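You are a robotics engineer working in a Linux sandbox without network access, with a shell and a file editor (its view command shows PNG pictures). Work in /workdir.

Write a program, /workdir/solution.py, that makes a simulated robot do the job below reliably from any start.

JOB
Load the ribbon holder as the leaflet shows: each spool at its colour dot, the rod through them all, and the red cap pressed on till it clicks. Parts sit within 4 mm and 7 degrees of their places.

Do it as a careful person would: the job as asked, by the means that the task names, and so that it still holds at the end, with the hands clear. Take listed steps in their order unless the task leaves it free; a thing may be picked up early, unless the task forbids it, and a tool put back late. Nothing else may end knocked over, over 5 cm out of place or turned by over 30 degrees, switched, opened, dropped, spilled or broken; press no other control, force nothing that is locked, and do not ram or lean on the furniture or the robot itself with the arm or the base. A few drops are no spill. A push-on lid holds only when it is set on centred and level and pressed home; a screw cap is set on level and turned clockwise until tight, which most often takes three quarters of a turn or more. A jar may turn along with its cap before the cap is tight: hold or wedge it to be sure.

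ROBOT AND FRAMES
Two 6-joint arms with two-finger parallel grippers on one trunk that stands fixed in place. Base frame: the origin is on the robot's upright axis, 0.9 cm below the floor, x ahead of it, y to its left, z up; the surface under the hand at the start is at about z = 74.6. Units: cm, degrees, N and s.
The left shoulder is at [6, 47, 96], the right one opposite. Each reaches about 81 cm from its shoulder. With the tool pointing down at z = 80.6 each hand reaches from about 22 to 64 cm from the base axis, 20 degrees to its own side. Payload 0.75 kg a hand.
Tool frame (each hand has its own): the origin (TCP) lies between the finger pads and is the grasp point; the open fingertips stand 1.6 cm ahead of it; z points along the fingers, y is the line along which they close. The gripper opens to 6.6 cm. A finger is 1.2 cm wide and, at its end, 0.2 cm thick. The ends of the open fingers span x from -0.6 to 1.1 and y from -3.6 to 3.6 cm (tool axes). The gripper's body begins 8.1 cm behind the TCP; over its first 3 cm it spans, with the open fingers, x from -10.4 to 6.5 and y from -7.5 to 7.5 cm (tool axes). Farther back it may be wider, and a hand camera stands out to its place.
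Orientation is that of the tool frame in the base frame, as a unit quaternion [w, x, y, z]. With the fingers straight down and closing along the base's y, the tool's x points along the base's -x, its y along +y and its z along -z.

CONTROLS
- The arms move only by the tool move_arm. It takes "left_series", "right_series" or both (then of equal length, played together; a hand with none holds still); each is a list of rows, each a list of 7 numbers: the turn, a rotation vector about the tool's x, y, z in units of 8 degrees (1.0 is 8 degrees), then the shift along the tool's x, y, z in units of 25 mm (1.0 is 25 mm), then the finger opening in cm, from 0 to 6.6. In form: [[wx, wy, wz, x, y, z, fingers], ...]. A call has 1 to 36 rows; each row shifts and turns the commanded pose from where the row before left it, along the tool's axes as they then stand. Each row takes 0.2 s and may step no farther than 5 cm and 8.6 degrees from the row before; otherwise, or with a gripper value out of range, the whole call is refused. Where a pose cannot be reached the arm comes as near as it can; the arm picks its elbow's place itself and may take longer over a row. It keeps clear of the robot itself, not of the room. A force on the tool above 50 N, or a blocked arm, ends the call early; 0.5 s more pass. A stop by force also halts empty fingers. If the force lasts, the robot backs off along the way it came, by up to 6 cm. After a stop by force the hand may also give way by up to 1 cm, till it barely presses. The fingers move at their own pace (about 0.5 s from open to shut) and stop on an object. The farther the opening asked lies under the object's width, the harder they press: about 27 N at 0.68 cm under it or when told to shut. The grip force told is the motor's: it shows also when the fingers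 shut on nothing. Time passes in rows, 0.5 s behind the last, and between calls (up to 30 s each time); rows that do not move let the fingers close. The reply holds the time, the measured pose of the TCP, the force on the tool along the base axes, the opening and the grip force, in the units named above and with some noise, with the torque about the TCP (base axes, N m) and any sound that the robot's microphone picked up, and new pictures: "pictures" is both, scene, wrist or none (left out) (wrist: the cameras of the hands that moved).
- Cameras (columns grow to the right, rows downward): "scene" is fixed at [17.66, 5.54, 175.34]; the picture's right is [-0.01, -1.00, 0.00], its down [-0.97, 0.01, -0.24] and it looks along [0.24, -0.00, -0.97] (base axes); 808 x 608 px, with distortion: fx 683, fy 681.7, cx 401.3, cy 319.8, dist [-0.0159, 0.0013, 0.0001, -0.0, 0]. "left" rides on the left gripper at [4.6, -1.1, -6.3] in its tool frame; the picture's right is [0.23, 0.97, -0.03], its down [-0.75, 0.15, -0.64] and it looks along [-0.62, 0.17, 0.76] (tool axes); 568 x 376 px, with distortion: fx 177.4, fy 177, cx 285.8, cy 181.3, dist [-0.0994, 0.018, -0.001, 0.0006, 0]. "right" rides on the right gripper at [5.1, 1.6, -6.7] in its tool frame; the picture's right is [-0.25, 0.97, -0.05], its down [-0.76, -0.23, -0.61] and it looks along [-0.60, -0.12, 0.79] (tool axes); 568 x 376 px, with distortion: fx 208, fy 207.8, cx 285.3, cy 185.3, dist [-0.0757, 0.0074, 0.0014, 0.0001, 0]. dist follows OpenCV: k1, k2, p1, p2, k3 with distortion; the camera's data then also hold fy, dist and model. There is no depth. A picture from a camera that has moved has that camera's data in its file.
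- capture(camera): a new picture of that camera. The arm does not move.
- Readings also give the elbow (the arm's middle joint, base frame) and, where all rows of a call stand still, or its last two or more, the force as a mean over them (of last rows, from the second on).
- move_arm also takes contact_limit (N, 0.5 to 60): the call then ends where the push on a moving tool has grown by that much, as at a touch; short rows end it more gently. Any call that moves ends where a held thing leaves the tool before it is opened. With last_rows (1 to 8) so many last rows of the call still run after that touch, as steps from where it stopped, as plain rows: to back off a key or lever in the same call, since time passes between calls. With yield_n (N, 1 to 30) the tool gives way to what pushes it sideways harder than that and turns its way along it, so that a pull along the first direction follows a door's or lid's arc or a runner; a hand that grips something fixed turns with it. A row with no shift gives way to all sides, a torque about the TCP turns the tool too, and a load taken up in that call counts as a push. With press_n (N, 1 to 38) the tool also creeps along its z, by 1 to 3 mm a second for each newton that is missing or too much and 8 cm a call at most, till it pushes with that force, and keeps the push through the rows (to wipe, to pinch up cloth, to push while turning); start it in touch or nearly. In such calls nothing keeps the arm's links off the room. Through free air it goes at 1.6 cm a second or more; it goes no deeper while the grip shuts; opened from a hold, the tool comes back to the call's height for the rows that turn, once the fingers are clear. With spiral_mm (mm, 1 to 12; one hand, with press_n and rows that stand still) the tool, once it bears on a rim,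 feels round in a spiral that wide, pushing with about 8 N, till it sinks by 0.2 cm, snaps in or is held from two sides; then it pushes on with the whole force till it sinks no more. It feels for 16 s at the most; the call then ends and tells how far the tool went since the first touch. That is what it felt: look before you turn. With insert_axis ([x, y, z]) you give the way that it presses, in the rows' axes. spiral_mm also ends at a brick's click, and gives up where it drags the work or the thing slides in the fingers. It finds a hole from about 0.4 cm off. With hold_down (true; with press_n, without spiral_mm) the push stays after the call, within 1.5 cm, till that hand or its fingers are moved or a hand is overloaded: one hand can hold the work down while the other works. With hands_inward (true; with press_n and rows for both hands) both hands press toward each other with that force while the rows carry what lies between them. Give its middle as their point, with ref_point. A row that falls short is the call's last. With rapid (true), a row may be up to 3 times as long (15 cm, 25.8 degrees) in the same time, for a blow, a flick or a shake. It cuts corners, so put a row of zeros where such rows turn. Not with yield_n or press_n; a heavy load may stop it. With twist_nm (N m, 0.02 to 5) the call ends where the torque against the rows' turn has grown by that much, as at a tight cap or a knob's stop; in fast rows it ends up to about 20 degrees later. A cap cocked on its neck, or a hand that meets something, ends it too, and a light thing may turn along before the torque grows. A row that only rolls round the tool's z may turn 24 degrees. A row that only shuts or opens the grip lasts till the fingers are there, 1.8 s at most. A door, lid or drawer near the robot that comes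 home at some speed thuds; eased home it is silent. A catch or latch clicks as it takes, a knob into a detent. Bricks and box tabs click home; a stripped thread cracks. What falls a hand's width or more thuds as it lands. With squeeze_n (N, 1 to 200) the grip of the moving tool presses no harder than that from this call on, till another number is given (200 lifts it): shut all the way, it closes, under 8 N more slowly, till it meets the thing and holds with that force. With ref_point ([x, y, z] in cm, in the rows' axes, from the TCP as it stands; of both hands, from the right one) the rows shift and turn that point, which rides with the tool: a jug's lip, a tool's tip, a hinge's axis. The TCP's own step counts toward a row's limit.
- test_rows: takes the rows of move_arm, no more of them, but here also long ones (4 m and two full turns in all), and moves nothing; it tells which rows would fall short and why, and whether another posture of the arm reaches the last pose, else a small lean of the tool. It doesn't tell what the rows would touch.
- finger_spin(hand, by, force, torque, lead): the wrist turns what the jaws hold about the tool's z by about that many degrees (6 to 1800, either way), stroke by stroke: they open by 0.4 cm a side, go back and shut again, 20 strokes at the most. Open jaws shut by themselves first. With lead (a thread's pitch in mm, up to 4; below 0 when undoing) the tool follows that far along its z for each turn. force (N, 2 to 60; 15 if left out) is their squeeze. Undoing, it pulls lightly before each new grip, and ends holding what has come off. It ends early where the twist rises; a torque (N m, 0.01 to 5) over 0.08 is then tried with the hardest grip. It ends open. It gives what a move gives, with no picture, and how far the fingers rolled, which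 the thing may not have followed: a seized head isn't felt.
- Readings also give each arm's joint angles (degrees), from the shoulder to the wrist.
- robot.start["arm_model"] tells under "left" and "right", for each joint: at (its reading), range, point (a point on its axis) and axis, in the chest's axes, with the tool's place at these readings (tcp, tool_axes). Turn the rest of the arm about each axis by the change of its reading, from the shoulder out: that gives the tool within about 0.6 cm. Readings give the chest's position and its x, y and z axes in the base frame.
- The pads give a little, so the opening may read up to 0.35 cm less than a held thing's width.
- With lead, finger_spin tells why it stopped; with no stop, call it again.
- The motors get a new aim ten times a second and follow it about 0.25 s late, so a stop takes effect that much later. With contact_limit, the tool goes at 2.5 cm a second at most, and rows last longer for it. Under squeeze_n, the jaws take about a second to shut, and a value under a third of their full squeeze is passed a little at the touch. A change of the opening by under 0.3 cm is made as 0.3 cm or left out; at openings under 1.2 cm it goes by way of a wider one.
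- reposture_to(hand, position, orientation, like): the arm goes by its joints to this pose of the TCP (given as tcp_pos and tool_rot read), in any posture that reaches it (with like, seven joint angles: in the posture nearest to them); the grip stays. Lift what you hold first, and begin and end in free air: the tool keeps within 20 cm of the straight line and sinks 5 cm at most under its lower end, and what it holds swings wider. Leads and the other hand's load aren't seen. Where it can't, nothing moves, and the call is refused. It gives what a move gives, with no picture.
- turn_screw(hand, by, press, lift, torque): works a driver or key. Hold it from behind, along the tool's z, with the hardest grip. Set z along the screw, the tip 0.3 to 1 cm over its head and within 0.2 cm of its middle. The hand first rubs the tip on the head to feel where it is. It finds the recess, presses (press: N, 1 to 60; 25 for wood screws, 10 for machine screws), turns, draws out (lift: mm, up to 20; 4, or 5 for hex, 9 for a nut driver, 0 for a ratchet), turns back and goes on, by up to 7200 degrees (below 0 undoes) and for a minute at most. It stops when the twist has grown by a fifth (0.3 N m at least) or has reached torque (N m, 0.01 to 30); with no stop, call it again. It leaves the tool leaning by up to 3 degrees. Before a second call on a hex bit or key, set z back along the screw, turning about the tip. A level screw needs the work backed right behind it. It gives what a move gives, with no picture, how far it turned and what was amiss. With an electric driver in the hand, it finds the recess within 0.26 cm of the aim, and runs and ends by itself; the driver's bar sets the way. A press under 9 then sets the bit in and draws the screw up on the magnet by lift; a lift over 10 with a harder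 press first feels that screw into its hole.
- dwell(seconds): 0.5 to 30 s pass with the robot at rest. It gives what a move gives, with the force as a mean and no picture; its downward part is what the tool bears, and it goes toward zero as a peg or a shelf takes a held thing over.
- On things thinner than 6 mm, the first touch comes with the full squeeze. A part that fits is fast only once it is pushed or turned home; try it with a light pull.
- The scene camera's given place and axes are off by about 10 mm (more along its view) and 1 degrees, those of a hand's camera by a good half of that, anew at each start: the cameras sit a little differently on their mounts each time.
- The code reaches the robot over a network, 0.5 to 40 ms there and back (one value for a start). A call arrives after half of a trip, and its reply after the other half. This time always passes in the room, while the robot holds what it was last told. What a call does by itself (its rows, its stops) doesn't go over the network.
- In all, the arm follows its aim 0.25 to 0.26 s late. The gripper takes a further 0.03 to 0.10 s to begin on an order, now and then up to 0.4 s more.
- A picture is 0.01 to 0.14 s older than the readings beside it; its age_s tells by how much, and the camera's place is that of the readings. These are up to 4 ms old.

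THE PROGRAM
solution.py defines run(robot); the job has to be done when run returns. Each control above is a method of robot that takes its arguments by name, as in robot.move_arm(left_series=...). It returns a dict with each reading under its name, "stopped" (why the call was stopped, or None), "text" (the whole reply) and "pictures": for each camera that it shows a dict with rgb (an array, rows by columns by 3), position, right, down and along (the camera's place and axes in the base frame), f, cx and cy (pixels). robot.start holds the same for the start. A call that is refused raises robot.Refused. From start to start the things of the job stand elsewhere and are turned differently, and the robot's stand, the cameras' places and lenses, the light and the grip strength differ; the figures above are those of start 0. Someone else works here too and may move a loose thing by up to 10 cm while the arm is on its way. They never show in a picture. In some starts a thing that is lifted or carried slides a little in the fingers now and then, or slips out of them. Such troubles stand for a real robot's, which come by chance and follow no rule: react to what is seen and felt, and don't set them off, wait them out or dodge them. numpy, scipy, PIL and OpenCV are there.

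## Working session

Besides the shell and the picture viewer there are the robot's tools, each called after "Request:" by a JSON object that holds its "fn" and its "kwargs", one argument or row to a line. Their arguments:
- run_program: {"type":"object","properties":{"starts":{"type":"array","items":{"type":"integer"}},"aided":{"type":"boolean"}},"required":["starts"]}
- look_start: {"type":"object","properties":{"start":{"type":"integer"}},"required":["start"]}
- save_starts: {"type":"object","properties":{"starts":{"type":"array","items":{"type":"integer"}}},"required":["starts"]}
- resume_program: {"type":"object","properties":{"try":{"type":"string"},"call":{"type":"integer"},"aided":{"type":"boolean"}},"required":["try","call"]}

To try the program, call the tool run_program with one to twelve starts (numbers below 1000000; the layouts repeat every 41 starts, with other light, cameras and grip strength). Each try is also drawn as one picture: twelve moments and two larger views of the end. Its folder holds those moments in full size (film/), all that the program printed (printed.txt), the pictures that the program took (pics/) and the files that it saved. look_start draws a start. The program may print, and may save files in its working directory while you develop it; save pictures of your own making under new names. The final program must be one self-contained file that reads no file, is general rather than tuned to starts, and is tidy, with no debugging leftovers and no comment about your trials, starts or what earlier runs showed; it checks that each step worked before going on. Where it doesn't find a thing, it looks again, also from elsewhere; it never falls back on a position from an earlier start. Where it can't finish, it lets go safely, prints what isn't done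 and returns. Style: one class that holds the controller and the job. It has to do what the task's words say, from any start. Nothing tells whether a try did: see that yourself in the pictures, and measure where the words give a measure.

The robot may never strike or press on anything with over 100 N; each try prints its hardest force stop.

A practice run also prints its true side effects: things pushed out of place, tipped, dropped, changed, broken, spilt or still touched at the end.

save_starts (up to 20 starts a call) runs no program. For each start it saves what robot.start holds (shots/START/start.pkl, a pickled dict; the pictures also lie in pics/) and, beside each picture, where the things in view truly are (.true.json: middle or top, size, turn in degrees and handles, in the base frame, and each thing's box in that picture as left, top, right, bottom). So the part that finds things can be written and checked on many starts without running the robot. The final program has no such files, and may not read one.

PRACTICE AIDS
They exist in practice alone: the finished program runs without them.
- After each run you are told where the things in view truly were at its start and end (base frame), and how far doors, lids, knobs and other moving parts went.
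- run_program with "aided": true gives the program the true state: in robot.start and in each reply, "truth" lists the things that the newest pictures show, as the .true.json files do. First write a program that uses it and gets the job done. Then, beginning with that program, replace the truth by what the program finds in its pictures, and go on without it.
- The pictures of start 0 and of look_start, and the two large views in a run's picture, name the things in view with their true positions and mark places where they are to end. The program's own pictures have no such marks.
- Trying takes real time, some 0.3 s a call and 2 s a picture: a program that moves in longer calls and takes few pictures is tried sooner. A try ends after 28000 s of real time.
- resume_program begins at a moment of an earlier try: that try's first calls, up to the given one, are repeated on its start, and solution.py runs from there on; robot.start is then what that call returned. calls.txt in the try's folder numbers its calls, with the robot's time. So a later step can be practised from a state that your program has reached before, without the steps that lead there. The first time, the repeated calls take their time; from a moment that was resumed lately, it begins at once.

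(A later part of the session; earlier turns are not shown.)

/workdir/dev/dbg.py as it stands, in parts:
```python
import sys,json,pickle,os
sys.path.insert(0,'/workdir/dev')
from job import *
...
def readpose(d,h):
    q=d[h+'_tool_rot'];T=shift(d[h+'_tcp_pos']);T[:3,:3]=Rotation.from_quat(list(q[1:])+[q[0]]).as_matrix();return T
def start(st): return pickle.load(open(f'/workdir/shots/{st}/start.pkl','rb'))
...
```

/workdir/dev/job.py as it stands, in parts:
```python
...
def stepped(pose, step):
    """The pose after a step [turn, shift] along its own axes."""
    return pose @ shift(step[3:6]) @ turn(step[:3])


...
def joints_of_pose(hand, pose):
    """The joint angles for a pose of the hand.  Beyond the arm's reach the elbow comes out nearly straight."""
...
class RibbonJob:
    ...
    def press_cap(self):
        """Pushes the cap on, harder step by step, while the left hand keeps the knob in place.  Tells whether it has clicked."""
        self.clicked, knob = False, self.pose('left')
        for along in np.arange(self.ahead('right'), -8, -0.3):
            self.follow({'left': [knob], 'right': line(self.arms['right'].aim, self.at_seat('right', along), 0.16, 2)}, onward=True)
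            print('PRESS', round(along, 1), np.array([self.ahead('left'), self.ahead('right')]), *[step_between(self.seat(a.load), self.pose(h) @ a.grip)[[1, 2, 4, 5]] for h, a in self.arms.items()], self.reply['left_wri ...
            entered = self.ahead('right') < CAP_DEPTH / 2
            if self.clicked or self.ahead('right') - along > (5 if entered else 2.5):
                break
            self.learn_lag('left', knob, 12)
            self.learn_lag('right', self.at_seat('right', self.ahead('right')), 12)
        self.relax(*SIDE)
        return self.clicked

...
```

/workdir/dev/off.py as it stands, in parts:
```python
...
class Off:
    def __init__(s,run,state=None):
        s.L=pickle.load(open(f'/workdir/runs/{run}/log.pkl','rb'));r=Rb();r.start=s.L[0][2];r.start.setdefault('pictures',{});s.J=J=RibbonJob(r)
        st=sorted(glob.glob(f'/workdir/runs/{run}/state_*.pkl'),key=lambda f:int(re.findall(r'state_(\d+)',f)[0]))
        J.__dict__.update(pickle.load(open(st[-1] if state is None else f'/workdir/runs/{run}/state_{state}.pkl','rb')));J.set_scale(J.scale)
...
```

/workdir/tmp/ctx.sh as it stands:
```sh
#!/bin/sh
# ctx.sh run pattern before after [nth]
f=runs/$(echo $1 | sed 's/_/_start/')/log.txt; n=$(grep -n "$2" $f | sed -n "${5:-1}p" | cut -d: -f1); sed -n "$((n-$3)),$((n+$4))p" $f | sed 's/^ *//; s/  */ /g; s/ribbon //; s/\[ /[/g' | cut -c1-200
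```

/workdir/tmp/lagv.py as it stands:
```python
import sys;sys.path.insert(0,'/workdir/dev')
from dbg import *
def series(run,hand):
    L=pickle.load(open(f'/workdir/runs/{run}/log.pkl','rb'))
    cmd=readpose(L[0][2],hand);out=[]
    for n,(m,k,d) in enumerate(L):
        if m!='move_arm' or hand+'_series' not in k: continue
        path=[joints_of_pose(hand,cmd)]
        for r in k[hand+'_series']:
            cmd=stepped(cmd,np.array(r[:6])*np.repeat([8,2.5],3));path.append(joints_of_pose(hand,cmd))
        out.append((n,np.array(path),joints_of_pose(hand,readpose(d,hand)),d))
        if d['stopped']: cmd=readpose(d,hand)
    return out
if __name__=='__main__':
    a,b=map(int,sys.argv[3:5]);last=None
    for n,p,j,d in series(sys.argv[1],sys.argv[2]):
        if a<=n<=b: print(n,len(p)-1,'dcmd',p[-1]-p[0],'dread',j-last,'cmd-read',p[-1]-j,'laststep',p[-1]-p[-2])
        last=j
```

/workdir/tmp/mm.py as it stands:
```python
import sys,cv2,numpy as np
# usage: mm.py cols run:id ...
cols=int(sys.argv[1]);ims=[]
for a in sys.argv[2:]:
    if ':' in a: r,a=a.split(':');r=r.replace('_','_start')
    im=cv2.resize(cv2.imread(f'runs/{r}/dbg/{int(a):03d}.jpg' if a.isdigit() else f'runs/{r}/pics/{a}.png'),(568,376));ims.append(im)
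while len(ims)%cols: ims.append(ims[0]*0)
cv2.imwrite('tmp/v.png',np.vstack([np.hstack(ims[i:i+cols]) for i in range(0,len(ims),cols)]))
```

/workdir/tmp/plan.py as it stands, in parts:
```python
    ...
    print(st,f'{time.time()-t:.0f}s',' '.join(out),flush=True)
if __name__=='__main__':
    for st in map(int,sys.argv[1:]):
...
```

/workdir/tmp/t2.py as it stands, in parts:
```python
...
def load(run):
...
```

```bash
cd /workdir && ls runs/009_start27/pics | tail -3; rm -f tmp/v.png; python3 tmp/mm.py 2 009_27:123 124;  tmp/ctx.sh 009_0 "RAISED" 3 60; grep "^scale" runs/009*/log.txt | cut -c1-260
```

```text
421_right.png
425_right.json
425_right.png
[54] put_down(right,[44.36 -0.09 78.2 ])
~[55] holder [44.4, -7.3, 78.1] -> [43.9, -7.7, 78.1] yaw 96.0 tilt 0
[55] !! stopped in row 4 (right hand): the held thing left the tool; the commanded pose is now the measured one {'stopped in row 4 (right hand)': 'the held thing left the tool; the commanded pose is n
RAISED a move was stopped (stopped in row 4 (right hand): the held thing left the tool; the commanded pose is now the measured one) in slide
Trouble: a move was stopped (stopped in row 4 (right hand): the held thing left the tool; the commanded pose is now the measured one).
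[55] work()
[55] release(right)
[55] open_to(right,4.63,0.31) -> 4.62
[56] slide(right,[44.54 -8.41 85.55]) ..57 miss [-0.02 0.03 0.01] [-0.33 0.17 -0.5 ] F [8.3, 8.5, -3.1]
[57] missing()
[57] find(holder)
[57] look_at(right,[44.28 -7.41 77.19],20)
[57] travel(right,[46.02 -11.94 89.58]) ..58 miss [0.06 0.05 0.14] [-0.69 0.48 -0.34] F [9.6, 6.7, -2.0]
fit 45 c59 holder 79 0.29 at [44.17 -7.32 77.48] ax 96.2/0.3 d [0.08 0.25 0.21 0.1 0.08 -0.39] err [0.27 0.38 2.26] true yaw 96.0 tilt 0
fit 46 c59 holder 35 0.20 at [69.73 -7.96 75.62] ax -175.7/-0.1 d [-0.06 0.15 -0.35 -1.4 -0.03 0.42] err [25.83 -0.26 0.39] true yaw 96.0 tilt 0
fit 47 c59 holder 7 0.05 at [32.94 -29.86 75.17] ax -104.1/-0.1 d [0.01 0.06 -0.01 0.68 0.16 -0.02] err [-10.96 -22.16 -0.06] true yaw 96.0 tilt 0
fit 48 c59 holder 264 0.97 at [44.3 -7.8 75.02] ax 96.2/0.2 d [-0.07 -0.16 -0.1 0.22 0.1 -0.17] err [0.4 -0.1 -0.21] true yaw 96.0 tilt 0
find -> .
missing -> [0, 4, 2, 1, 3, 'rod', 'cap']
[59] set_holder()
[59] relocate(holder,.,.)
[59] pick(right,holder,.,[44.44 -9.08 78.02])
[59] travel(right,[44.26 -7.55 83.82]) ..60 miss [0.24 0. 0.29] [-0.58 0.13 1.04] F [1.5, 1.2, 2.1]
fit 49 c61 holder 226 1.00 at [44.3 -7.75 75.08] ax 96.2/0.6 d [0.16 -0.4 0.01 0.05 -0. 0.06] err [0.4 -0.05 -0.15] true yaw 96.0 tilt 0
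[61] slide(right,[44.33 -7.93 82.43]) ..62 miss [-0.15 0.26 0.2 ] [0.16 0.24 0.44] F [9.0, 11.4, -0.7]
[62] settle(right,[44.37 -8.3 80.98],[-0.04 0.37 1.45],0.15) ..65 miss [0.14 0.28 0.84] [-0.52 0.7 0.13] F [3.0, 3.7, 3.0]
fit 50 c66 holder 224 0.98 at [44.29 -7.78 75.11] ax 96.3/0.4 d [0.12 0.11 0.01 -0.03 0.01 0.03] err [0.39 -0.08 -0.11] true yaw 96.0 tilt 0
[66] slide(right,[44.41 -8.7 79.56],0.50) ..67 miss [-0.02 0.05 0.31] [-0.44 -0.29 -0.03] F [1.5, 1.1, 1.8]
[67] slide(right,[44.45 -9.07 78.11],0.50) ..68 miss [0.05 0.02 0.28] [-0.31 -0.19 0.15] F [0.7, 2.3, 2.5]
[68] open_to(right,3.04,0.40) -> 4.23
[69] put_down(right,[44.36 -0.09 78.2 ])
~[70] holder [43.9, -7.7, 78.1] -> [43.3, -7.9, 80.4] yaw 96.0 tilt 2
[69] slide(right,[44.45 -9.07 81.11]) ..70 miss [-0.64 -0.16 -0.6 ] [1.36 -0.04 -0.81] F [4.4, 5.8, -7.4]
~[71] holder [43.3, -7.9, 80.4] -> [43.5, -1.3, 84.7] yaw -90.0 tilt 1
~[72] holder [43.5, -1.3, 84.7] -> [43.6, -1.2, 79.8] yaw -89.0 tilt 1
[70] travel(right,[44.36 -0.09 80.2 ]) ..72 miss [-0.42 -0.03 -0.19] [-0.88 0.12 -0.3 ] F [1.4, 2.2, 0.0]
~[73] holder [43.6, -1.2, 79.8] -> [44.0, -1.2, 78.1] yaw -90.0 tilt 0
[72] slide(right,[44.36 -0.09 77.95],0.40) ..73 miss [0.04 -0.01 0.31] [0.03 -0.34 0.18] F [-4.9, -4.3, 5.7]
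[73] release(right)
[73] open_to(right,5.83,0.31) -> 5.85
[74] slide(right,[44.36 -0.61 82.88]) ..75 miss [0.29 -0.25 -0.06] [0.53 0.77 0.13] F [4.8, 4.8, -4.5]
set_holder -> True
[75] missing()
[75] find(holder)
[75] look_at(right,[44.39 -1.36 77.19],20)
[75] travel(right,[46.14 -5.9 89.58]) ..77 miss [-0.07 0.08 0.21] [-0.18 0.55 0.23] F [10.2, 7.1, -1.7]
fit 51 c78 holder 265 0.97 at [44.36 -1.27 74.99] ax -89.9/-0.2 d [0.12 0.1 0.28 -0.1 -0.03 -0.13] err [0.36 -0.07 -0.23] true yaw -90.0 tilt 0
find -> .
missing -> [0, 4, 2, 1, 3, 'rod', 'cap']
[78] set_holder()
set_holder -> False
[78] seat_spool(0)
[78] find(0)
[78] look_at(left,[48.47 12.56 77.19],20)
[78] travel(left,[49.14 17.02 88.98]) ..80 miss [-0.21 -0.44 0.05] [-0.33 0.59 0.41] F [-8.5, 4.5, 0.8]
fit 52 c81 red spool 160 1.00 at [49.01 12.74 75.96] ax 37.2/88.5 d [0. -0.14 -0.46 -0.38 -0.17 0.55] err [0.51 -0.26 -0.24] true yaw -33.0 tilt 0
find -> .
[81] fetch(0,.,.)
[81] pick(left,0,.,[48.99 12.96 77.14])
[81] travel(left,[48.35 17.21 81.34]) ..82 miss [-0.05 0.02 0.08] [0.39 -0.07 0.09] F [2.2, -0.2, 4.4]
fit 53 c83 red spool 137 0.96 at [48.94 13.05 76.08] ax -44.8/89.1 d [0. 1.38 -0.84 0.12 -0.02 0.32] err [0.44 0.05 -0.12] true yaw -33.0 tilt 0
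[83] slide(left,[48.4 16.35 80.49]) ..84 miss [-0.08 -0.02 -0.13] [0.1 0.19 0.39] F [-7.0, 4.0, 2.4]
[84] settle(left,[48.57 15.32 79.41],[-0.17 1.03 1.07],0.15) ..86 miss [0.01 0.05 0.14] [0.05 0.04 -0.21] F [-5.5, 3.6, 5.2]
fit 54 c87 red spool 129 0.94 at [48.96 13.03 76.08] ax -44.0/89.2 d [-0. -0.05 -0.02 0. 0.02 -0.02] err [0.46 0.03 -0.12] true yaw -33.0 tilt 0
runs/009_start0/log.txt:scale [0.9644, 0.9633, 0.9633] order ['red', 'green', 'blue', 'yellow', 'black'] board [47.35 -1.16 75.19] -86.09318542480469 (0.9645489645489644, 0.9639616935483871, [47.0, -0.8, 75.9], -86.0, [74.6, 77.2])
runs/009_start13/log.txt:scale [0.9622, 0.9791, 0.9791] order ['red', 'black', 'green', 'yellow', 'blue'] board [46.81  0.08 80.72] -89.46453857421875 (0.97016497016497, 0.9860131048387097, [45.0, 0.4, 81.2], -89.0, [79.9, 82.5])
runs/009_start14/log.txt:scale [1.0082, 1.032, 1.032] order ['red', 'black', 'blue', 'green', 'yellow'] board [49.64 -8.7  77.67] -87.62393951416016 (1.0066690066690065, 1.030115927419355, [49.8, -6.6, 78.2], -87.0, [76.9, 79.6])
runs/009_start19/log.txt:scale [0.9747, 0.9555, 0.9555] order ['red', 'green', 'yellow', 'black', 'blue'] board [ 45.79 -11.37  75.7 ] -94.69491577148438 (0.9799929799929799, 0.9639616935483871, [46.0, -11.4, 76.2], -96.0, [74.9, 77.5])
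runs/009_start27/log.txt:scale [0.9952, 0.9617, 0.9617] order ['red', 'blue', 'yellow', 'black', 'green'] board [43.84  7.24 76.28] -95.1633071899414 (0.9954369954369954, 0.9608114919354839, [44.3, 7.5, 76.8], -95.0, [75.5, 78.0])
runs/009_start7/log.txt:scale [1.034, 0.9964, 0.9964] order ['red', 'black', 'blue', 'green', 'yellow'] board [44.64 -2.24 78.19] -83.99099731445312 (1.0375570375570375, 0.9986139112903226, [45.9, -2.5, 78.9], -84.0, [77.6, 80.3])
```

View /workdir/tmp/v.png

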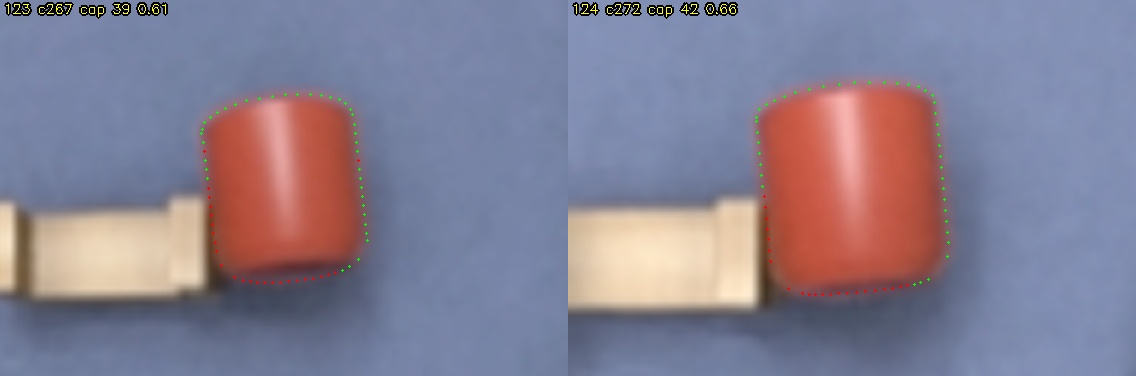

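```bash
cd /workdir && tmp/ctx.sh 009_0 "RAISED" 13 0 | head -10; OMP_NUM_THREADS=1 python3 tmp/lagv.py 009_start0 right 60 69; echo; tmp/ctx.sh 009_0 "RAISED" 82 0 2 | grep -v "lower_spool(" | head -50
```

```text
[44] relocate(holder,.,.)
[44] pick(right,holder,.,[44.87 -8.69 78.04])
[44] travel(right,[44.69 -7.17 83.84]) ..45 miss [-0.2 0.11 -0.18] [0.78 0.44 -0.18] F [4.1, 3.2, 2.6]
fit 43 c46 holder 227 1.00 at [44.77 -7.35 75.08] ax 96.2/0.5 d [0.18 -0.34 0.05 0.06 -0.04 0.05] err [0.37 -0.05 -0.14] true yaw 96.0 tilt 0
[46] slide(right,[44.79 -7.53 82.44]) ..47 miss [-0.08 0.09 -0.28] [0.44 0.04 0.34] F [13.5, 16.4, -2.7]
[47] settle(right,[44.83 -7.9 80.98],[-0.04 0.37 1.45],0.15) ..50 miss [0.16 0.26 0.61] [-0.58 0.5 0.08] F [8.9, 9.9, -0.1]
fit 44 c51 holder 223 0.98 at [44.74 -7.33 75.11] ax 96.2/0.5 d [0.09 -0.04 -0.06 0.03 0.02 0.02] err [0.34 -0.03 -0.12] true yaw 96.0 tilt 0
[51] slide(right,[44.86 -8.25 79.55],0.50) ..52 miss [-0.25 -0.08 -0.33] [0.77 0.12 0.25] F [1.4, 2.1, 3.3]
[52] slide(right,[44.89 -8.62 78.1 ],0.50) ..53 miss [-0.09 -0.11 -0.21] [0.3 -0.2 0.17] F [1.2, 2.0, 4.1]
[53] open_to(right,3.04,0.40) -> 4.26
60 19 dcmd [ 18.28  30.32 -46.25 -43.5   40.74  30.16] dread [ 17.64  28.74 -46.42 -43.81  40.62  30.13] cmd-read [0.35 0.79 0.23 0.13 0.23 0.26] laststep [-0.    0.69  2.71  0.85 -3.31  0.46]
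61 1 dcmd [0. 0. 0. 0. 0. 0.] dread [-0.04 -0.15  0.32  0.11 -0.29 -0.01] cmd-read [ 0.39  0.94 -0.09  0.02  0.52  0.26] laststep [0. 0. 0. 0. 0. 0.]
62 2 dcmd [-0.95 -1.47  3.43  1.05 -2.98 -0.8 ] dread [-0.14  0.2   2.35  0.87 -2.13 -0.29] cmd-read [-0.43 -0.72  0.98  0.2  -0.33 -0.25] laststep [-0.21 -0.14  1.58  0.16 -1.54  0.04]
63 6 dcmd [-0.27  1.48  2.57 -1.26 -2.7   0.23] dread [-0.32  0.7   2.66 -0.81 -2.82 -0.51] cmd-read [-0.38  0.06  0.89 -0.26 -0.21  0.49] laststep [-0.03  0.01  0.26 -0.03 -0.27  0.05]
64 6 dcmd [-0.13 -0.74  0.66  0.43 -0.44  0.24] dread [-0.23 -0.35  1.61  0.24 -1.14  0.47] cmd-read [-0.28 -0.33 -0.06 -0.07  0.49  0.26] laststep [-0.03  0.01  0.26 -0.03 -0.27  0.05]
65 6 dcmd [ 0.1  -0.38 -0.95  0.19  0.7  -0.23] dread [ 0.13 -1.01 -1.48  0.35  0.98 -0.28] cmd-read [-0.31  0.3   0.47 -0.22  0.21  0.32] laststep [-0.03  0.01  0.26 -0.03 -0.27  0.05]
66 1 dcmd [0. 0. 0. 0. 0. 0.] dread [-0.01  0.14 -0.24 -0.    0.21 -0.03] cmd-read [-0.29  0.16  0.71 -0.22 -0.    0.35] laststep [0. 0. 0. 0. 0. 0.]
67 3 dcmd [-0.32  1.07  2.45 -0.24 -2.5   0.17] dread [-0.08  0.62  2.75 -0.71 -2.52  0.39] cmd-read [-0.53  0.61  0.41  0.25  0.02  0.14] laststep [-0.1   0.17  0.6  -0.03 -0.72  0.04]
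68 3 dcmd [-0.27  0.51  1.87 -0.1  -2.39  0.18] dread [-0.4   0.61  1.71  0.04 -2.33  0.23] cmd-read [-0.41  0.51  0.58  0.11 -0.04  0.09] laststep [-0.09  0.19  0.59 -0.03 -0.78  0.06]
69 8 dcmd [0. 0. 0. 0. 0. 0.] dread [ 0.02  0.    0.32  0.   -0.31  0.07] cmd-read [-0.43  0.51  0.26  0.11  0.27  0.02] laststep [0. 0. 0. 0. 0. 0.]

~[98] red spool [44.2, 2.9, 84.9] -> [44.0, 3.0, 82.6] yaw 179.0 tilt 90
[97] slide(left,[44.43 3.86 82.55],0.30) ..98 miss [-0.04 0.01 0.01] [-0.1 -0.08 -0.01] F [-1.4, 0.8, 3.5]
lower_spool -> True
~[99] red spool [44.0, 3.0, 82.6] -> [43.9, 3.2, 81.5] yaw 179.0 tilt 90
[98] slide(left,[44.43 4.19 81.35],0.50) ..99 miss [-0.08 -0.11 0.15] [-0.1 -0.22 0.17] F [1.0, -0.9, 2.6]
fit 63 c100 holder 137 0.95 at [44.4 -1.32 75.1 ] ax -90.1/0.0 d [-0.11 -0.19 0.02 -0.01 0.01 0.05] err [0.4 -0.12 -0.13] true yaw -90.0 tilt 0
~[101] red spool [43.9, 3.2, 81.5] -> [44.0, 3.3, 80.8] yaw 180.0 tilt 90
[100] settle(left,[44.45 4.39 80.58],[0. 0. 1.],.,5) ..105 miss [-0.07 0.08 -0.14] [-0.1 -0.07 -0.29] F [-6.1, 5.5, 3.6]
~[106] red spool [44.0, 3.6, 80.5] -> [44.2, 3.2, 80.2] yaw -179.0 tilt 91
[105] slide(left,[44.44 4.39 78.98],0.30) ..106 miss [0.24 -0.29 1.13] [0.25 0.84 0.28] F [-6.6, 8.7, 12.6]
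lower_spool -> False
~[107] red spool [44.2, 3.2, 80.2] -> [43.8, 3.4, 81.0] yaw 178.0 tilt 89
[106] slide(left,[44.45 4.23 81.38],0.50) ..107 miss [-0.23 0.09 -0.47] [-1.14 -0.71 0.16] F [0.6, -0.8, -6.3]
fit 64 c108 holder 138 0.94 at [44.27 -1.1 75.08] ax -89.8/0.1 d [-0.07 -0.05 0.27 -0.22 -0.13 -0.02] err [0.37 -0.1 -0.15] true yaw -90.0 tilt 0
~[109] red spool [43.8, 3.4, 81.0] -> [43.8, 3.5, 80.5] yaw 180.0 tilt 90
~[110] red spool [43.8, 3.5, 80.5] -> [43.9, 3.8, 80.7] yaw -180.0 tilt 90
[108] settle(left,[44.3 4.55 80.56],[0. 0. 1.],.,5) ..111 miss [0. 0. 0.07] [-0.08 0.11 -0.25] F [-6.0, 5.6, 3.7]
~[112] red spool [43.9, 3.7, 80.6] -> [44.1, 3.3, 80.2] yaw -179.0 tilt 91
[111] slide(left,[44.29 4.55 78.96],0.30) ..112 miss [0.27 -0.36 1.15] [0.2 1.15 0.47] F [-9.2, 10.1, 13.2]
lower_spool -> False
~[113] red spool [44.1, 3.3, 80.2] -> [43.4, 3.8, 80.7] yaw 179.0 tilt 89
[112] slide(left,[44.3 4.45 81.36],0.50) ..113 miss [-0.44 0.27 -0.77] [-0.98 -0.79 0.09] F [3.9, -0.2, -6.7]
fit 65 c114 holder 144 0.98 at [44.2 -0.98 75.07] ax -89.6/0.0 d [0.05 0.05 0.27 -0.12 -0.07 -0.01] err [0.4 -0.08 -0.16] true yaw -90.0 tilt 0
~[115] red spool [43.4, 3.8, 80.7] -> [43.8, 3.7, 80.7] yaw -180.0 tilt 90
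~[116] red spool [43.8, 3.7, 80.7] -> [43.8, 3.9, 80.3] yaw -180.0 tilt 90
[114] settle(left,[44.2 4.8 80.55],[0. 0. 1.],.,5) ..119 miss [0.08 -0.04 0.07] [-0.02 0.08 -0.15] F [-3.2, 3.9, 3.0]
~[120] red spool [43.9, 3.9, 80.6] -> [44.0, 3.7, 80.2] yaw -179.0 tilt 91
[119] slide(left,[44.19 4.8 78.95],0.30) ..120 miss [0.21 -0.23 1.16] [0.39 1.03 0.45] F [-8.8, 10.1, 14.5]
lower_spool -> False
try_slot -> False
~[121] red spool [44.0, 3.7, 80.2] -> [34.6, 4.1, 85.3] yaw 179.0 tilt 90
[120] travel(left,[35.21 4.67 85.88]) ..121 miss [-0.23 0.32 -0.66] [-0.29 -0.74 -0.05] F [1.3, -1.6, -0.3]
[121] gauge(left)
fit 66 c122 x 54 0.89 at [34.96 4.06 85.17] ax -90.0/-0.7 d [-0. -0.08 -0.22 0.01 -0.01 -0.02] 
fit 67 c122 x 29 0.52 at [34.99 4.18 85.31] ax -89.7/4.4 d [-0. -0.12 0.05 -0.06 0.02 0.17] 
fit 68 c122 x 55 0.89 at [34.96 4.06 85.16] ax -90.0/-0.7 d [0. -4.98 -0.24 0.14 -0.01 -0.06] 
fit 69 c122 x 33 0.63 at [34.92 3.35 84.39] ax -88.5/7.5 d [-0. 1.76 1.13 0. -0.04 -0.2 ] 
fit 70 c122 x 42 0.64 at [34.96 4.12 85.18] ax -90.2/-2.7 d [0. -7.98 -0.42 0.31 -0.01 -0.12] 
fit 71 c122 x 13 0.34 at [35.01 3.87 85.43] ax -88.8/15.1 d [0. 0.13 0.83 0.05 0.04 -0.07] 
fit 72 c122 x 24 0.20 at [34.97 4.48 85.41] ax -90.5/-13.9 d [-0. -2.79 -0.64 0.09 0. -0.01] 
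[122] try_slot(left)
~[123] red spool [34.6, 4.1, 85.3] -> [43.7, 3.6, 85.7] yaw -179.0 tilt 90
[122] travel(left,[44.22 4.24 85.29]) ..123 miss [-0.1 0.23 0.28] [-0.02 0.17 0.15] F [1.0, -1.1, 3.1]
fit 73 c124 holder 137 0.94 at [44.06 -0.72 75.07] ax -89.2/-0.2 d [0.1 0.19 0.35 -0.27 -0.14 0. ] err [0.46 -0.12 -0.16] true yaw -90.0 tilt 0
~[125] red spool [43.8, 3.6, 85.7] -> [43.5, 3.6, 84.4] yaw -180.0 tilt 90
[124] settle(left,[44.03 4.47 84.61],[0. 0. 1.],.) ..125 miss [-0.08 0.02 -0.28] [-0.32 -0.38 -0.53] F [-5.4, 4.9, 3.5]
~[126] red spool [43.5, 3.6, 84.4] -> [43.8, 3.3, 83.0] yaw -179.0 tilt 90
[125] slide(left,[44.02 4.48 82.51],0.30) ..126 miss [0.17 -0.25 0.41] [0.54 0.38 0.26] F [0.4, 0.1, 3.9]
lower_spool -> True
~[127] red spool [43.8, 3.3, 83.0] -> [43.8, 3.6, 81.9] yaw -179.0 tilt 91
```

```bash
cd /workdir && cat > tmp/lagv.py <<'E'
import sys;sys.path.insert(0,'/workdir/dev')
from dbg import *
def series(run,h):
    L=pickle.load(open(f'/workdir/runs/{run}/log.pkl','rb'));cmd=readpose(L[0][2],h);out=[]
    for n,(m,k,d) in enumerate(L):
        if h+'_tcp_pos' not in d: out.append(out[-1]);continue
        rows=k.get(h+'_series',[]);path=[joints_of_pose(h,cmd)]
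        for r in rows: cmd=stepped(cmd,np.array(r[:6])*np.repeat([8,2.5],3));path.append(joints_of_pose(h,cmd))
        if d.get('stopped') and rows: cmd=readpose(d,h)
        out.append((np.array(path),joints_of_pose(h,readpose(d,h)),cmd[:3,3],readpose(d,h)[:3,3],d['time_s'],d[h+'_wrist_force']))
    return out
if __name__=='__main__':
    S=series(sys.argv[1],sys.argv[2])
    for n in range(int(sys.argv[3]),int(sys.argv[4])+1):
        p,r,c,x,t,F=S[n];print(n,len(p)-1,t,'cmd',p[-1][[1,2,4]],'read',r[[1,2,4]],'c-r',p[-1]-r,'xyz',x,F)
E
OMP_NUM_THREADS=1 python3 tmp/lagv.py 009_start0 left 95 147 | sed 's/  */ /g; s/\[ /[/g'
```

```text
95 6 231.9 cmd [38.75 85. 43.38] read [38.49 85.14 43.49] c-r [-0.22 0.26 -0.15 -0.67 -0.1 0.72] xyz [44.12 3.7 85.25] [1.7, -0.9, 3.1]
96 6 233.6 cmd [39.02 85.13 43.64] read [38.95 85.36 43.81] c-r [-0.12 0.07 -0.23 -0.59 -0.17 0.41] xyz [44. 4.07 84.58] [-2.3, 2.9, 2.5]
97 6 235.3 cmd [38.82 85.05 43.57] read [38.89 84.64 44.16] c-r [-0.02 -0.07 0.41 -0.29 -0.59 0.13] xyz [44.2 3.87 85.02] [1.5, -0.6, 2.4]
98 8 237.4 cmd [41.05 85.94 41.83] read [41.08 85.54 42.52] c-r [-0.03 -0.03 0.4 -0.12 -0.69 -0.04] xyz [43.98 3.93 82.77] [-1.4, 0.8, 3.5]
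99 3 238.5 cmd [42.16 86.58 41.23] read [42.08 85.98 41.92] c-r [-0.8 0.08 0.6 0.41 -0.68 -0.55] xyz [43.95 4.13 81.72] [1.0, -0.9, 2.6]
100 1 239.2 cmd [42.16 86.58 41.23] read [42.16 85.95 42.01] c-r [-0.77 0.01 0.63 0.28 -0.77 -0.44] xyz [43.95 4.13 81.69] [0.9, -1.2, 2.3]
101 6 241.1 cmd [42.99 85.94 41.01] read [43.02 86.15 41.63] c-r [-0.18 -0.02 -0.21 -0.23 -0.62 0.14] xyz [44.08 4.19 81.04] [-6.7, 5.4, 3.4]
102 6 242.8 cmd [43.04 86.27 40.98] read [43.07 86.29 41.79] c-r [-0.22 -0.03 -0.02 0.65 -0.81 -0.65] xyz [44.01 4.46 80.79] [-6.1, 4.0, 3.2]
103 6 244.5 cmd [43.03 86.46 40.79] read [42.91 86.6 41.46] c-r [-0.25 0.12 -0.14 0.06 -0.67 -0.23] xyz [44.08 4.32 80.99] [-5.1, 3.7, 3.9]
104 6 246.2 cmd [43.18 86.34 40.93] read [42.99 86.35 41.5 ] c-r [-0.22 0.19 -0.01 0.48 -0.57 -0.56] xyz [44.17 4.45 80.89] [-2.3, 3.5, 3.0]
105 6 247.9 cmd [43.25 86.47 41.04] read [43.11 86.68 41.6 ] c-r [-0.18 0.14 -0.2 0.37 -0.57 -0.6 ] xyz [43.98 4.49 80.69] [-6.1, 5.5, 3.6]
106 6 249.6 cmd [45.21 86.06 40.28] read [44.16 85.87 41.36] c-r [-0.15 1.05 0.19 0.46 -1.08 -1.12] xyz [44.3 4.11 80.37] [-6.6, 8.7, 12.6]
107 5 251.1 cmd [41.02 86.01 42.31] read [42.89 85.61 42.97] c-r [-0.16 -1.86 0.4 0.5 -0.66 -0.41] xyz [43.82 4.36 81.14] [0.6, -0.8, -6.3]
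108 1 251.8 cmd [41.02 86.01 42.31] read [42.9 85.59 43.02] c-r [-0.14 -1.88 0.42 0.47 -0.71 -0.3 ] xyz [43.82 4.36 81.14] [0.0, 0.7, -6.2]
109 6 253.7 cmd [42.87 87.06 40.73] read [42.99 87.04 41.5 ] c-r [-0.3 -0.12 0.02 0.4 -0.77 -0.59] xyz [43.8 4.44 80.68] [-7.0, 4.3, 3.1]
110 6 255.4 cmd [42.61 87.29 40.53] read [42.45 87.53 40.98] c-r [-0.26 0.16 -0.25 0.41 -0.45 -0.56] xyz [43.98 4.65 80.91] [-5.1, 5.2, 4.4]
111 6 257.1 cmd [42.89 87.02 40.85] read [42.69 87.25 41.45] c-r [-0.22 0.2 -0.23 0.33 -0.61 -0.75] xyz [43.91 4.56 80.87] [-6.0, 5.6, 3.7]
112 6 258.8 cmd [44.95 86.83 39.95] read [43.96 86.56 41.21] c-r [-0.15 0.99 0.27 -0.03 -1.26 -0.7 ] xyz [44.18 4.18 80.37] [-9.2, 10.1, 13.2]
113 5 260.3 cmd [40.68 87.58 41.98] read [42.36 87.46 42.11] c-r [-0.21 -1.68 0.11 -0.29 -0.14 0.39] xyz [43.47 4.75 80.83] [3.9, -0.2, -6.7]
114 1 261.0 cmd [40.68 87.58 41.98] read [42.35 87.46 42.12] c-r [-0.21 -1.67 0.11 -0.28 -0.14 0.38] xyz [43.47 4.75 80.84] [4.0, -2.3, -6.5]
115 6 262.8 cmd [42.5 87.92 40.34] read [42.3 88.07 40.75] c-r [-0.35 0.2 -0.15 -0.16 -0.41 0.23] xyz [43.84 4.62 80.91] [-1.0, 1.3, 3.3]
116 6 264.5 cmd [42.5 88. 40.53] read [42.65 87.97 41. ] c-r [-0.35 -0.15 0.03 0.15 -0.46 -0.48] xyz [43.78 4.84 80.51] [-6.8, 5.3, 3.3]
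117 6 266.2 cmd [42.15 88.18 40.48] read [42.2 88.2 41.19] c-r [-0.35 -0.06 -0.02 0.46 -0.71 -0.72] xyz [43.7 4.84 80.83] [-5.9, 5.0, 4.0]
118 6 268.0 cmd [42.24 88.13 40.23] read [42.11 88.41 40.65] c-r [-0.26 0.13 -0.28 -0.1 -0.42 -0.07] xyz [43.92 4.85 80.91] [-3.8, 3.9, 3.4]
119 6 269.7 cmd [42.43 87.87 40.52] read [42.36 87.88 41.09] c-r [-0.22 0.07 -0.01 0.03 -0.57 -0.41] xyz [43.89 4.76 80.87] [-3.2, 3.9, 3.0]
120 6 271.4 cmd [44.4 87.93 39.64] read [43.24 87.94 40.58] c-r [-0.15 1.16 -0.01 -0.44 -0.94 -0.16] xyz [44.02 4.55 80.38] [-8.8, 10.1, 14.5]
121 10 273.9 cmd [26.13 107.42 34.27] read [26.42 107.06 34.65] c-r [-0.2 -0.29 0.35 0.11 -0.39 -0.04] xyz [34.59 4.93 85.47] [1.3, -1.6, -0.3]
122 1 274.6 cmd [26.13 107.42 34.27] read [26.42 107.06 34.65] c-r [-0.2 -0.29 0.35 0.11 -0.39 -0.04] xyz [34.59 4.93 85.47] [1.3, -0.4, -0.5]
123 9 277.1 cmd [36.91 87.27 42.94] read [36.56 87.6 43.49] c-r [-0.6 0.35 -0.33 -0.17 -0.54 0.48] xyz [43.7 4.55 85.75] [1.0, -1.1, 3.1]
124 1 277.8 cmd [36.91 87.27 42.94] read [36.45 87.76 43.08] c-r [-0.66 0.46 -0.48 -0.38 -0.13 0.41] xyz [43.75 4.52 85.79] [0.3, -0.3, 4.1]
125 6 279.6 cmd [37.69 87.8 41.74] read [37.66 87.94 42.48] c-r [-0.04 0.04 -0.15 0.32 -0.73 -0.38] xyz [43.53 4.56 84.52] [-5.4, 4.9, 3.5]
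126 8 281.8 cmd [39.8 88.23 40.28] read [39.51 88.12 40.66] c-r [-0.21 0.29 0.11 0.12 -0.38 -0.36] xyz [43.79 4.26 83.13] [0.4, 0.1, 3.9]
127 3 282.9 cmd [40.95 88.86 39.72] read [40.73 88.46 40.43] c-r [-0.78 0.21 0.39 0.13 -0.71 -0.28] xyz [43.82 4.49 82.04] [0.8, -0.3, 2.9]
128 1 283.6 cmd [40.95 88.86 39.72] read [40.73 88.46 40.43] c-r [-0.78 0.21 0.39 0.13 -0.71 -0.28] xyz [43.82 4.49 82.04] [0.8, -1.8, 3.7]
129 6 285.4 cmd [41.79 88.18 39.67] read [41.52 88.58 40.16] c-r [-0.16 0.27 -0.39 0.16 -0.49 -0.29] xyz [44.01 4.67 81.41] [-6.5, 4.4, 4.7]
130 6 287.1 cmd [42.03 88.89 39.91] read [41.9 89.18 40.65] c-r [-0.19 0.13 -0.3 0.37 -0.74 -0.36] xyz [43.53 5.03 80.69] [-5.7, 4.3, 3.4]
131 6 288.8 cmd [43.94 88.78 38.95] read [42.8 88.88 39.94] c-r [-0.22 1.14 -0.11 0.22 -0.99 -0.66] xyz [43.86 4.72 80.33] [-8.4, 9.1, 13.0]
132 5 290.3 cmd [39.69 88.72 40.91] read [41.26 88.81 41.4 ] c-r [-0.09 -1.57 -0.08 0.05 -0.48 0.27] xyz [43.46 5.04 81.25] [2.2, -0.3, -6.6]
133 1 291.0 cmd [39.69 88.72 40.91] read [41.21 88.88 41.27] c-r [-0.12 -1.53 -0.16 0.1 -0.36 0.25] xyz [43.45 5.05 81.24] [1.5, -0.1, -6.5]
134 6 292.9 cmd [41.82 89.26 39.29] read [41.65 89.8 39.56] c-r [-0.3 0.16 -0.54 -0.05 -0.27 -0.1 ] xyz [43.58 4.98 80.69] [-4.9, 5.0, 4.1]
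135 6 294.6 cmd [43.9 88.8 39.05] read [42.92 88.7 39.95] c-r [-0.37 0.99 0.1 0.21 -0.9 -0.69] xyz [43.81 4.57 80.32] [-8.8, 7.4, 12.8]
136 5 296.1 cmd [39.58 89.6 41.02] read [41.04 89.42 41.49] c-r [-0.26 -1.45 0.18 -0.22 -0.47 0.19] xyz [43.14 5.1 81.2 ] [8.0, -6.4, -6.2]
137 1 296.8 cmd [39.58 89.6 41.02] read [40.89 89.46 41.27] c-r [-0.29 -1.31 0.14 -0.08 -0.26 0.09] xyz [43.19 5.1 81.28] [7.7, -3.4, -5.2]
138 6 298.8 cmd [41.27 90.13 39.09] read [41.19 90.34 39.59] c-r [-0.33 0.08 -0.2 0.19 -0.5 -0.5 ] xyz [43.45 5.11 80.86] [-3.1, 2.8, 3.7]
139 6 300.5 cmd [41.19 90.47 38.86] read [41. 90.96 39.42] c-r [-0.37 0.19 -0.49 -0.05 -0.56 -0.27] xyz [43.28 5.24 80.77] [-5.3, 4.5, 3.7]
140 6 302.2 cmd [41.3 90.18 38.8 ] read [40.82 91.15 39.14] c-r [-0.37 0.47 -0.97 -0.25 -0.34 0.34] xyz [43.34 5.32 80.81] [-5.3, 4.8, 3.9]
141 6 303.9 cmd [41.58 89.7 39.03] read [41.21 90.29 39.66] c-r [-0.42 0.37 -0.59 0.15 -0.63 -0.61] xyz [43.42 5.11 80.84] [-6.1, 4.9, 3.6]
142 6 305.6 cmd [41.47 90.08 38.73] read [41.47 90.2 39.32] c-r [-0.44 0. -0.11 0.62 -0.59 -0.84] xyz [43.55 5.17 80.61] [-6.2, 5.7, 4.2]
143 6 307.3 cmd [43.17 90.35 38.09] read [42.26 90.27 38.86] c-r [-0.44 0.91 0.08 -0.19 -0.77 -0.22] xyz [43.73 4.84 80.32] [-5.5, 6.8, 13.3]
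144 3 308.4 cmd [38. 91.58 40.35] read [39.46 91.33 40.57] c-r [-0.47 -1.47 0.25 -0.18 -0.22 0.62] xyz [42.88 5.47 81.7 ] [8.1, -5.9, -5.6]
145 27 314.4 cmd [40.82 94.01 38.88] read [40.78 93.82 39.71] c-r [-0.83 0.04 0.19 0.75 -0.83 -1.1 ] xyz [48.79 13.16 79.75] [-6.5, 3.4, 3.6]
146 6 316.1 cmd [43.93 93.81 37.8 ] read [43.86 93.8 38.52] c-r [-0.62 0.07 0.01 -0.14 -0.72 -0.12] xyz [48.77 13.19 77.39] [-0.9, 1.4, 3.2]
147 9 319.8 cmd [43.93 93.81 37.8 ] read [43.81 93.84 38.41] c-r [-0.65 0.12 -0.03 0.45 -0.61 -0.8 ] xyz [48.71 13.26 77.32] [-0.6, -0.3, -0.1]
```

```bash
cd /workdir && tmp/ctx.sh 009_14 "RAISED" 4 0 | head -4; tmp/ctx.sh 009_14 "RAISED" 105 0 2 | grep -v "lower_spool\|fit .* x " | head -36
```

```text
~[52] holder [49.0, -10.4, 80.5] -> [48.4, -11.1, 82.1] yaw -97.0 tilt 2
[51] slide(right,[48.84 -10.01 83.25]) ..52 miss [-0.5 -0.5 -1.46] [1.12 -2.08 -0.06] F [-0.1, -0.2, -10.9]
~[53] holder [48.4, -11.1, 82.1] -> [46.3, -1.6, 80.5] yaw -89.0 tilt 0
[53] !! stopped in row 14 (right hand): the held thing left the tool; the commanded pose is now the measured one {'stopped in row 14 (right hand)': 'the held thing left the tool; the commanded pose is
~[104] yellow spool [63.0, -31.7, 78.5] -> [37.1, -6.2, 88.6] yaw -5.0 tilt 91
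[103] travel(right,[37.16 -7.32 88.49]) ..104 miss [-0.12 0.18 0.24] [0.19 0.53 -0.36] F [1.9, 0.7, 4.0]
[104] gauge(right)
[105] try_slot(right)
~[106] yellow spool [37.1, -6.2, 88.6] -> [46.0, -6.1, 87.5] yaw -2.0 tilt 91
[105] travel(right,[46.18 -6.84 88.1 ]) ..106 miss [-0.22 -0.27 -0.5 ] [0.57 -0.46 0.7 ] F [-4.1, -2.0, 2.9]
fit 73 c107 holder 122 0.88 at [46.21 -1.31 77.45] ax -89.7/0.1 d [0.03 -0.05 0.07 0.06 0.06 0.08] err [0.01 0.09 0.02] true yaw -89.0 tilt 0
~[108] yellow spool [46.0, -6.1, 87.5] -> [46.5, -5.7, 87.6] yaw -5.0 tilt 91
~[109] yellow spool [46.5, -5.7, 87.6] -> [46.3, -5.9, 87.3] yaw -4.0 tilt 91
[107] settle(right,[46.24 -6.89 87.48],[0. 0. 1.],.) ..109 miss [-0.04 0. -0.06] [0.32 0.04 0.16] F [1.0, -0.4, 3.1]
~[110] yellow spool [46.3, -5.9, 87.3] -> [46.4, -5.8, 85.4] yaw -5.0 tilt 91
[109] slide(right,[46.25 -6.89 85.38],0.30) ..110 miss [0.05 0.09 0.13] [0.03 0.24 0.22] F [1.5, 0.8, 3.7]
~[111] yellow spool [46.4, -5.8, 85.4] -> [46.4, -6.2, 84.2] yaw -5.0 tilt 91
[110] slide(right,[46.25 -7.23 84.18],0.50) ..111 miss [0.08 0.02 0.12] [-0.11 0.08 -0.04] F [0.5, 1.8, 3.1]
fit 74 c112 holder 117 0.81 at [46.19 -1.36 77.45] ax -89.9/-0.5 d [0.08 0.58 -0.14 0.05 -0.01 0.01] err [-0.01 0.04 0.03] true yaw -89.0 tilt 0
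~[113] yellow spool [46.4, -6.2, 84.2] -> [46.2, -6.4, 83.2] yaw -7.0 tilt 92
~[115] yellow spool [46.4, -6.5, 83.4] -> [46.1, -6.6, 83.0] yaw -4.0 tilt 91
~[116] yellow spool [46.1, -6.6, 83.0] -> [46.3, -6.4, 83.3] yaw -8.0 tilt 92
[112] settle(right,[46.21 -7.51 83.33],[0. 0. 1.],.,5) ..117 miss [0.12 0.04 0.11] [-0.23 0.16 0.12] F [1.6, 1.5, 3.3]
~[118] yellow spool [46.4, -6.4, 83.3] -> [46.4, -6.3, 82.8] yaw -11.0 tilt 93
[117] slide(right,[46.22 -7.5 81.73],0.30) ..118 miss [0.16 0.18 1.09] [-0.38 0.96 -0.35] F [-3.2, -4.7, 13.5]
~[119] yellow spool [46.4, -6.3, 82.8] -> [46.0, -6.5, 83.6] yaw -2.0 tilt 91
[118] slide(right,[46.21 -7.35 84.13],0.50) ..119 miss [-0.27 -0.15 -0.41] [1.17 -0.81 -0.29] F [-1.0, -1.6, -5.6]
fit 75 c120 holder 130 0.86 at [46.1 -1.59 77.45] ax -89.9/-0.8 d [0.18 0.3 -0.07 0.23 -0.09 -0.01] err [0. 0.11 0.02] true yaw -89.0 tilt 0
~[121] yellow spool [46.0, -6.5, 83.6] -> [46.0, -6.7, 83.2] yaw -8.0 tilt 92
[120] settle(right,[46.1 -7.84 83.29],[0. 0. 1.],.,5) ..123 miss [0. -0.02 -0.11] [0.17 -0.11 -0.03] F [-0.2, -0.8, 3.6]
~[124] yellow spool [46.1, -6.8, 83.1] -> [46.3, -6.6, 82.8] yaw -13.0 tilt 93
[123] slide(right,[46.1 -7.82 81.69],0.30) ..124 miss [0.17 0.16 1.1 ] [-0.56 1.11 -0.22] F [-4.5, -5.8, 12.7]
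~[125] yellow spool [46.3, -6.6, 82.8] -> [45.9, -6.7, 83.8] yaw -5.0 tilt 92
[124] slide(right,[46.09 -7.61 84.09],0.50) ..125 miss [-0.24 -0.16 -0.23] [0.84 -0.45 -0.23] F [-0.9, -0.6, -5.8]
fit 76 c126 holder 129 0.87 at [45.99 -1.97 77.46] ax -89.8/-1.0 d [0.08 0.22 0.15 0.38 -0.11 0.02] err [-0.01 0.03 0.04] true yaw -89.0 tilt 0
~[127] yellow spool [45.9, -6.7, 83.8] -> [46.1, -7.0, 83.3] yaw -10.0 tilt 93
[126] settle(right,[45.99 -8.1 83.28],[0. 0. 1.],.,5) ..128 miss [-0.05 0.01 -0.06] [0.25 -0.05 -0.07] F [2.9, 0.8, 2.4]
~[129] yellow spool [46.0, -7.1, 83.1] -> [46.1, -6.9, 82.7] yaw -13.0 tilt 93
[128] slide(right,[46. -8.07 81.68],0.30) ..129 miss [0.03 0.15 1.12] [-0.03 1.03 -0.08] F [-8.0, -8.4, 15.6]
try_slot -> False
```

```bash
cd /workdir && grep -l "left the tool" runs/*/log.txt runs/*/printed.txt; cat > tmp/t.py <<'E'
import pickle
for r,ns in(('009_start0',(54,55,69,70,71,72)),('009_start14',(51,52,53))):
    L=pickle.load(open(f'runs/{r}/log.pkl','rb'))
    for n in ns: d=L[n][2];print(r,n,d['time_s'],d['right_tcp_pos'],d['right_gripper_width'],d['right_gripper_force'],d.get('heard'))
E
python3 tmp/t.py; grep -h "~.*end cap" runs/009_start{0,7,13,14,19}/log.txt | sed 's/^ *//' | awk '{print}' | grep -v "tilt 0" | cut -c1-90 | head -60
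```

```text
runs/009_start0/log.txt
runs/009_start14/log.txt
runs/007_start0/printed.txt
runs/009_start0/printed.txt
runs/009_start14/printed.txt
009_start0 54 137.2 [44.57, -9.18, 78.12] 4.26 27.2 None
009_start0 55 139.2 [44.14, -9.24, 80.91] 3.03 0.1 None
009_start0 69 165.5 [44.06, -9.41, 78.49] 4.23 26.8 None
009_start0 70 166.8 [43.41, -9.55, 80.79] 4.23 27.4 None
009_start0 71 174.5 [43.82, -0.42, 85.44] 4.23 26.9 None
009_start0 72 175.6 [43.86, -0.39, 80.54] 4.23 26.3 None
009_start14 51 114.5 [48.81, -9.5, 80.09] 4.55 32.5 None
009_start14 52 115.8 [48.22, -10.23, 81.64] 4.55 32.8 None
009_start14 53 119.8 [45.97, -0.52, 81.52] 3.36 0.1 None
~[395] rod end cap [37.4, -9.5, 76.8] -> [37.1, -9.8, 79.7] yaw 1.0 tilt 90
~[396] rod end cap [37.1, -9.8, 79.7] -> [35.0, -6.5, 78.2] yaw -4.0 tilt 90
~[397] rod end cap [35.0, -6.5, 78.2] -> [35.1, -6.2, 76.2] yaw 4.0 tilt 91
~[398] rod end cap [35.1, -6.2, 76.2] -> [33.3, -6.1, 76.2] yaw -1.0 tilt 90
~[409] rod end cap [33.5, -6.0, 76.3] -> [32.6, -6.4, 79.0] yaw -2.0 tilt 90
~[410] rod end cap [32.6, -6.4, 79.0] -> [43.5, -13.7, 78.8] yaw 2.0 tilt 89
~[411] rod end cap [43.5, -13.7, 78.8] -> [43.8, -12.6, 78.8] yaw 2.0 tilt 89
~[412] rod end cap [43.8, -12.6, 78.8] -> [43.7, -12.3, 79.0] yaw 1.0 tilt 89
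~[417] rod end cap [43.7, -12.3, 79.0] -> [43.5, -10.3, 79.1] yaw 1.0 tilt 89
~[428] rod end cap [43.5, -10.3, 79.1] -> [43.6, -9.9, 79.2] yaw 1.0 tilt 90
~[433] rod end cap [43.6, -9.2, 79.0] -> [43.5, -8.8, 79.1] yaw 1.0 tilt 89
~[434] rod end cap [43.5, -8.8, 79.1] -> [43.4, -8.3, 79.1] yaw 1.0 tilt 89
~[305] rod end cap [36.3, -12.5, 79.8] -> [36.2, -12.4, 83.0] yaw 9.0 tilt 90
~[306] rod end cap [36.2, -12.4, 83.0] -> [36.6, -15.4, 81.9] yaw 2.0 tilt 91
~[307] rod end cap [36.6, -15.4, 81.9] -> [36.7, -15.3, 79.7] yaw 3.0 tilt 91
~[308] rod end cap [36.7, -15.3, 79.7] -> [36.7, -15.4, 79.2] yaw 0.0 tilt 90
~[319] rod end cap [36.8, -15.4, 79.2] -> [36.4, -15.6, 82.3] yaw -1.0 tilt 90
~[320] rod end cap [36.4, -15.6, 82.3] -> [42.6, -18.9, 82.0] yaw -3.0 tilt 89
~[321] rod end cap [42.6, -18.9, 82.0] -> [42.6, -17.1, 82.1] yaw -3.0 tilt 89
~[327] rod end cap [42.6, -17.0, 82.1] -> [42.7, -15.1, 82.2] yaw -2.0 tilt 90
~[339] rod end cap [42.9, -14.6, 82.2] -> [42.7, -14.2, 82.2] yaw -2.0 tilt 90
~[343] rod end cap [42.7, -13.5, 82.1] -> [42.7, -13.1, 82.2] yaw -2.0 tilt 90
~[275] rod end cap [34.7, -8.2, 82.1] -> [34.8, -8.2, 85.3] yaw -28.0 tilt 88
~[276] rod end cap [34.8, -8.2, 85.3] -> [34.2, -11.6, 84.1] yaw -13.0 tilt 89
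~[277] rod end cap [34.2, -11.6, 84.1] -> [34.5, -11.7, 81.8] yaw -16.0 tilt 89
~[278] rod end cap [34.5, -11.7, 81.8] -> [31.2, -11.8, 81.5] yaw -179.0 tilt 90
~[304] rod end cap [31.4, -11.8, 81.5] -> [30.9, -12.0, 84.5] yaw 162.0 tilt 89
~[305] rod end cap [30.9, -12.0, 84.5] -> [48.1, -15.3, 84.2] yaw 176.0 tilt 87
~[306] rod end cap [48.1, -15.3, 84.2] -> [48.0, -14.0, 83.9] yaw 175.0 tilt 86
~[307] rod end cap [48.0, -14.0, 83.9] -> [48.1, -13.8, 84.2] yaw 177.0 tilt 86
~[312] rod end cap [48.0, -13.8, 84.2] -> [47.8, -11.7, 84.5] yaw 178.0 tilt 87
~[325] rod end cap [47.6, -11.5, 84.5] -> [47.7, -11.1, 84.5] yaw 177.0 tilt 87
~[333] rod end cap [47.8, -10.4, 84.4] -> [47.4, -9.6, 84.5] yaw -177.0 tilt 89
~[357] rod end cap [39.2, -15.4, 79.1] -> [39.0, -15.6, 82.2] yaw 1.0 tilt 90
~[358] rod end cap [39.0, -15.6, 82.2] -> [39.9, -13.9, 80.9] yaw -2.0 tilt 89
~[359] rod end cap [39.9, -13.9, 80.9] -> [39.6, -13.6, 78.7] yaw 2.0 tilt 90
~[371] rod end cap [39.6, -13.4, 78.5] -> [39.0, -13.5, 81.4] yaw 0.0 tilt 90
~[372] rod end cap [39.0, -13.5, 81.4] -> [45.5, -17.4, 81.1] yaw 1.0 tilt 90
~[373] rod end cap [45.5, -17.4, 81.1] -> [45.2, -15.9, 81.1] yaw -1.0 tilt 89
~[379] rod end cap [45.5, -15.8, 81.2] -> [45.5, -14.0, 81.7] yaw -2.0 tilt 89
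~[395] rod end cap [45.5, -12.6, 81.7] -> [45.5, -12.2, 81.7] yaw -2.0 tilt 89
~[359] rod end cap [35.1, -18.7, 77.1] -> [35.0, -18.8, 80.3] yaw -168.0 tilt 88
~[360] rod end cap [35.0, -18.8, 80.3] -> [34.7, -15.4, 78.7] yaw -171.0 tilt 89
~[361] rod end cap [34.7, -15.4, 78.7] -> [34.8, -15.3, 76.5] yaw -173.0 tilt 89
~[362] rod end cap [34.8, -15.3, 76.5] -> [36.8, -15.2, 76.5] yaw 179.0 tilt 90
~[372] rod end cap [37.0, -15.1, 76.6] -> [36.4, -15.3, 79.5] yaw 180.0 tilt 90
~[373] rod end cap [36.4, -15.3, 79.5] -> [42.8, -16.8, 79.4] yaw 179.0 tilt 90
~[374] rod end cap [42.8, -16.8, 79.4] -> [42.7, -15.4, 79.1] yaw 180.0 tilt 90
~[380] rod end cap [42.8, -15.2, 79.3] -> [42.9, -13.5, 79.3] yaw 178.0 tilt 90
~[396] rod end cap [42.8, -12.8, 79.2] -> [43.0, -12.5, 79.4] yaw 178.0 tilt 90
~[399] rod end cap [42.9, -12.4, 79.2] -> [42.9, -11.8, 79.3] yaw 179.0 tilt 91
```

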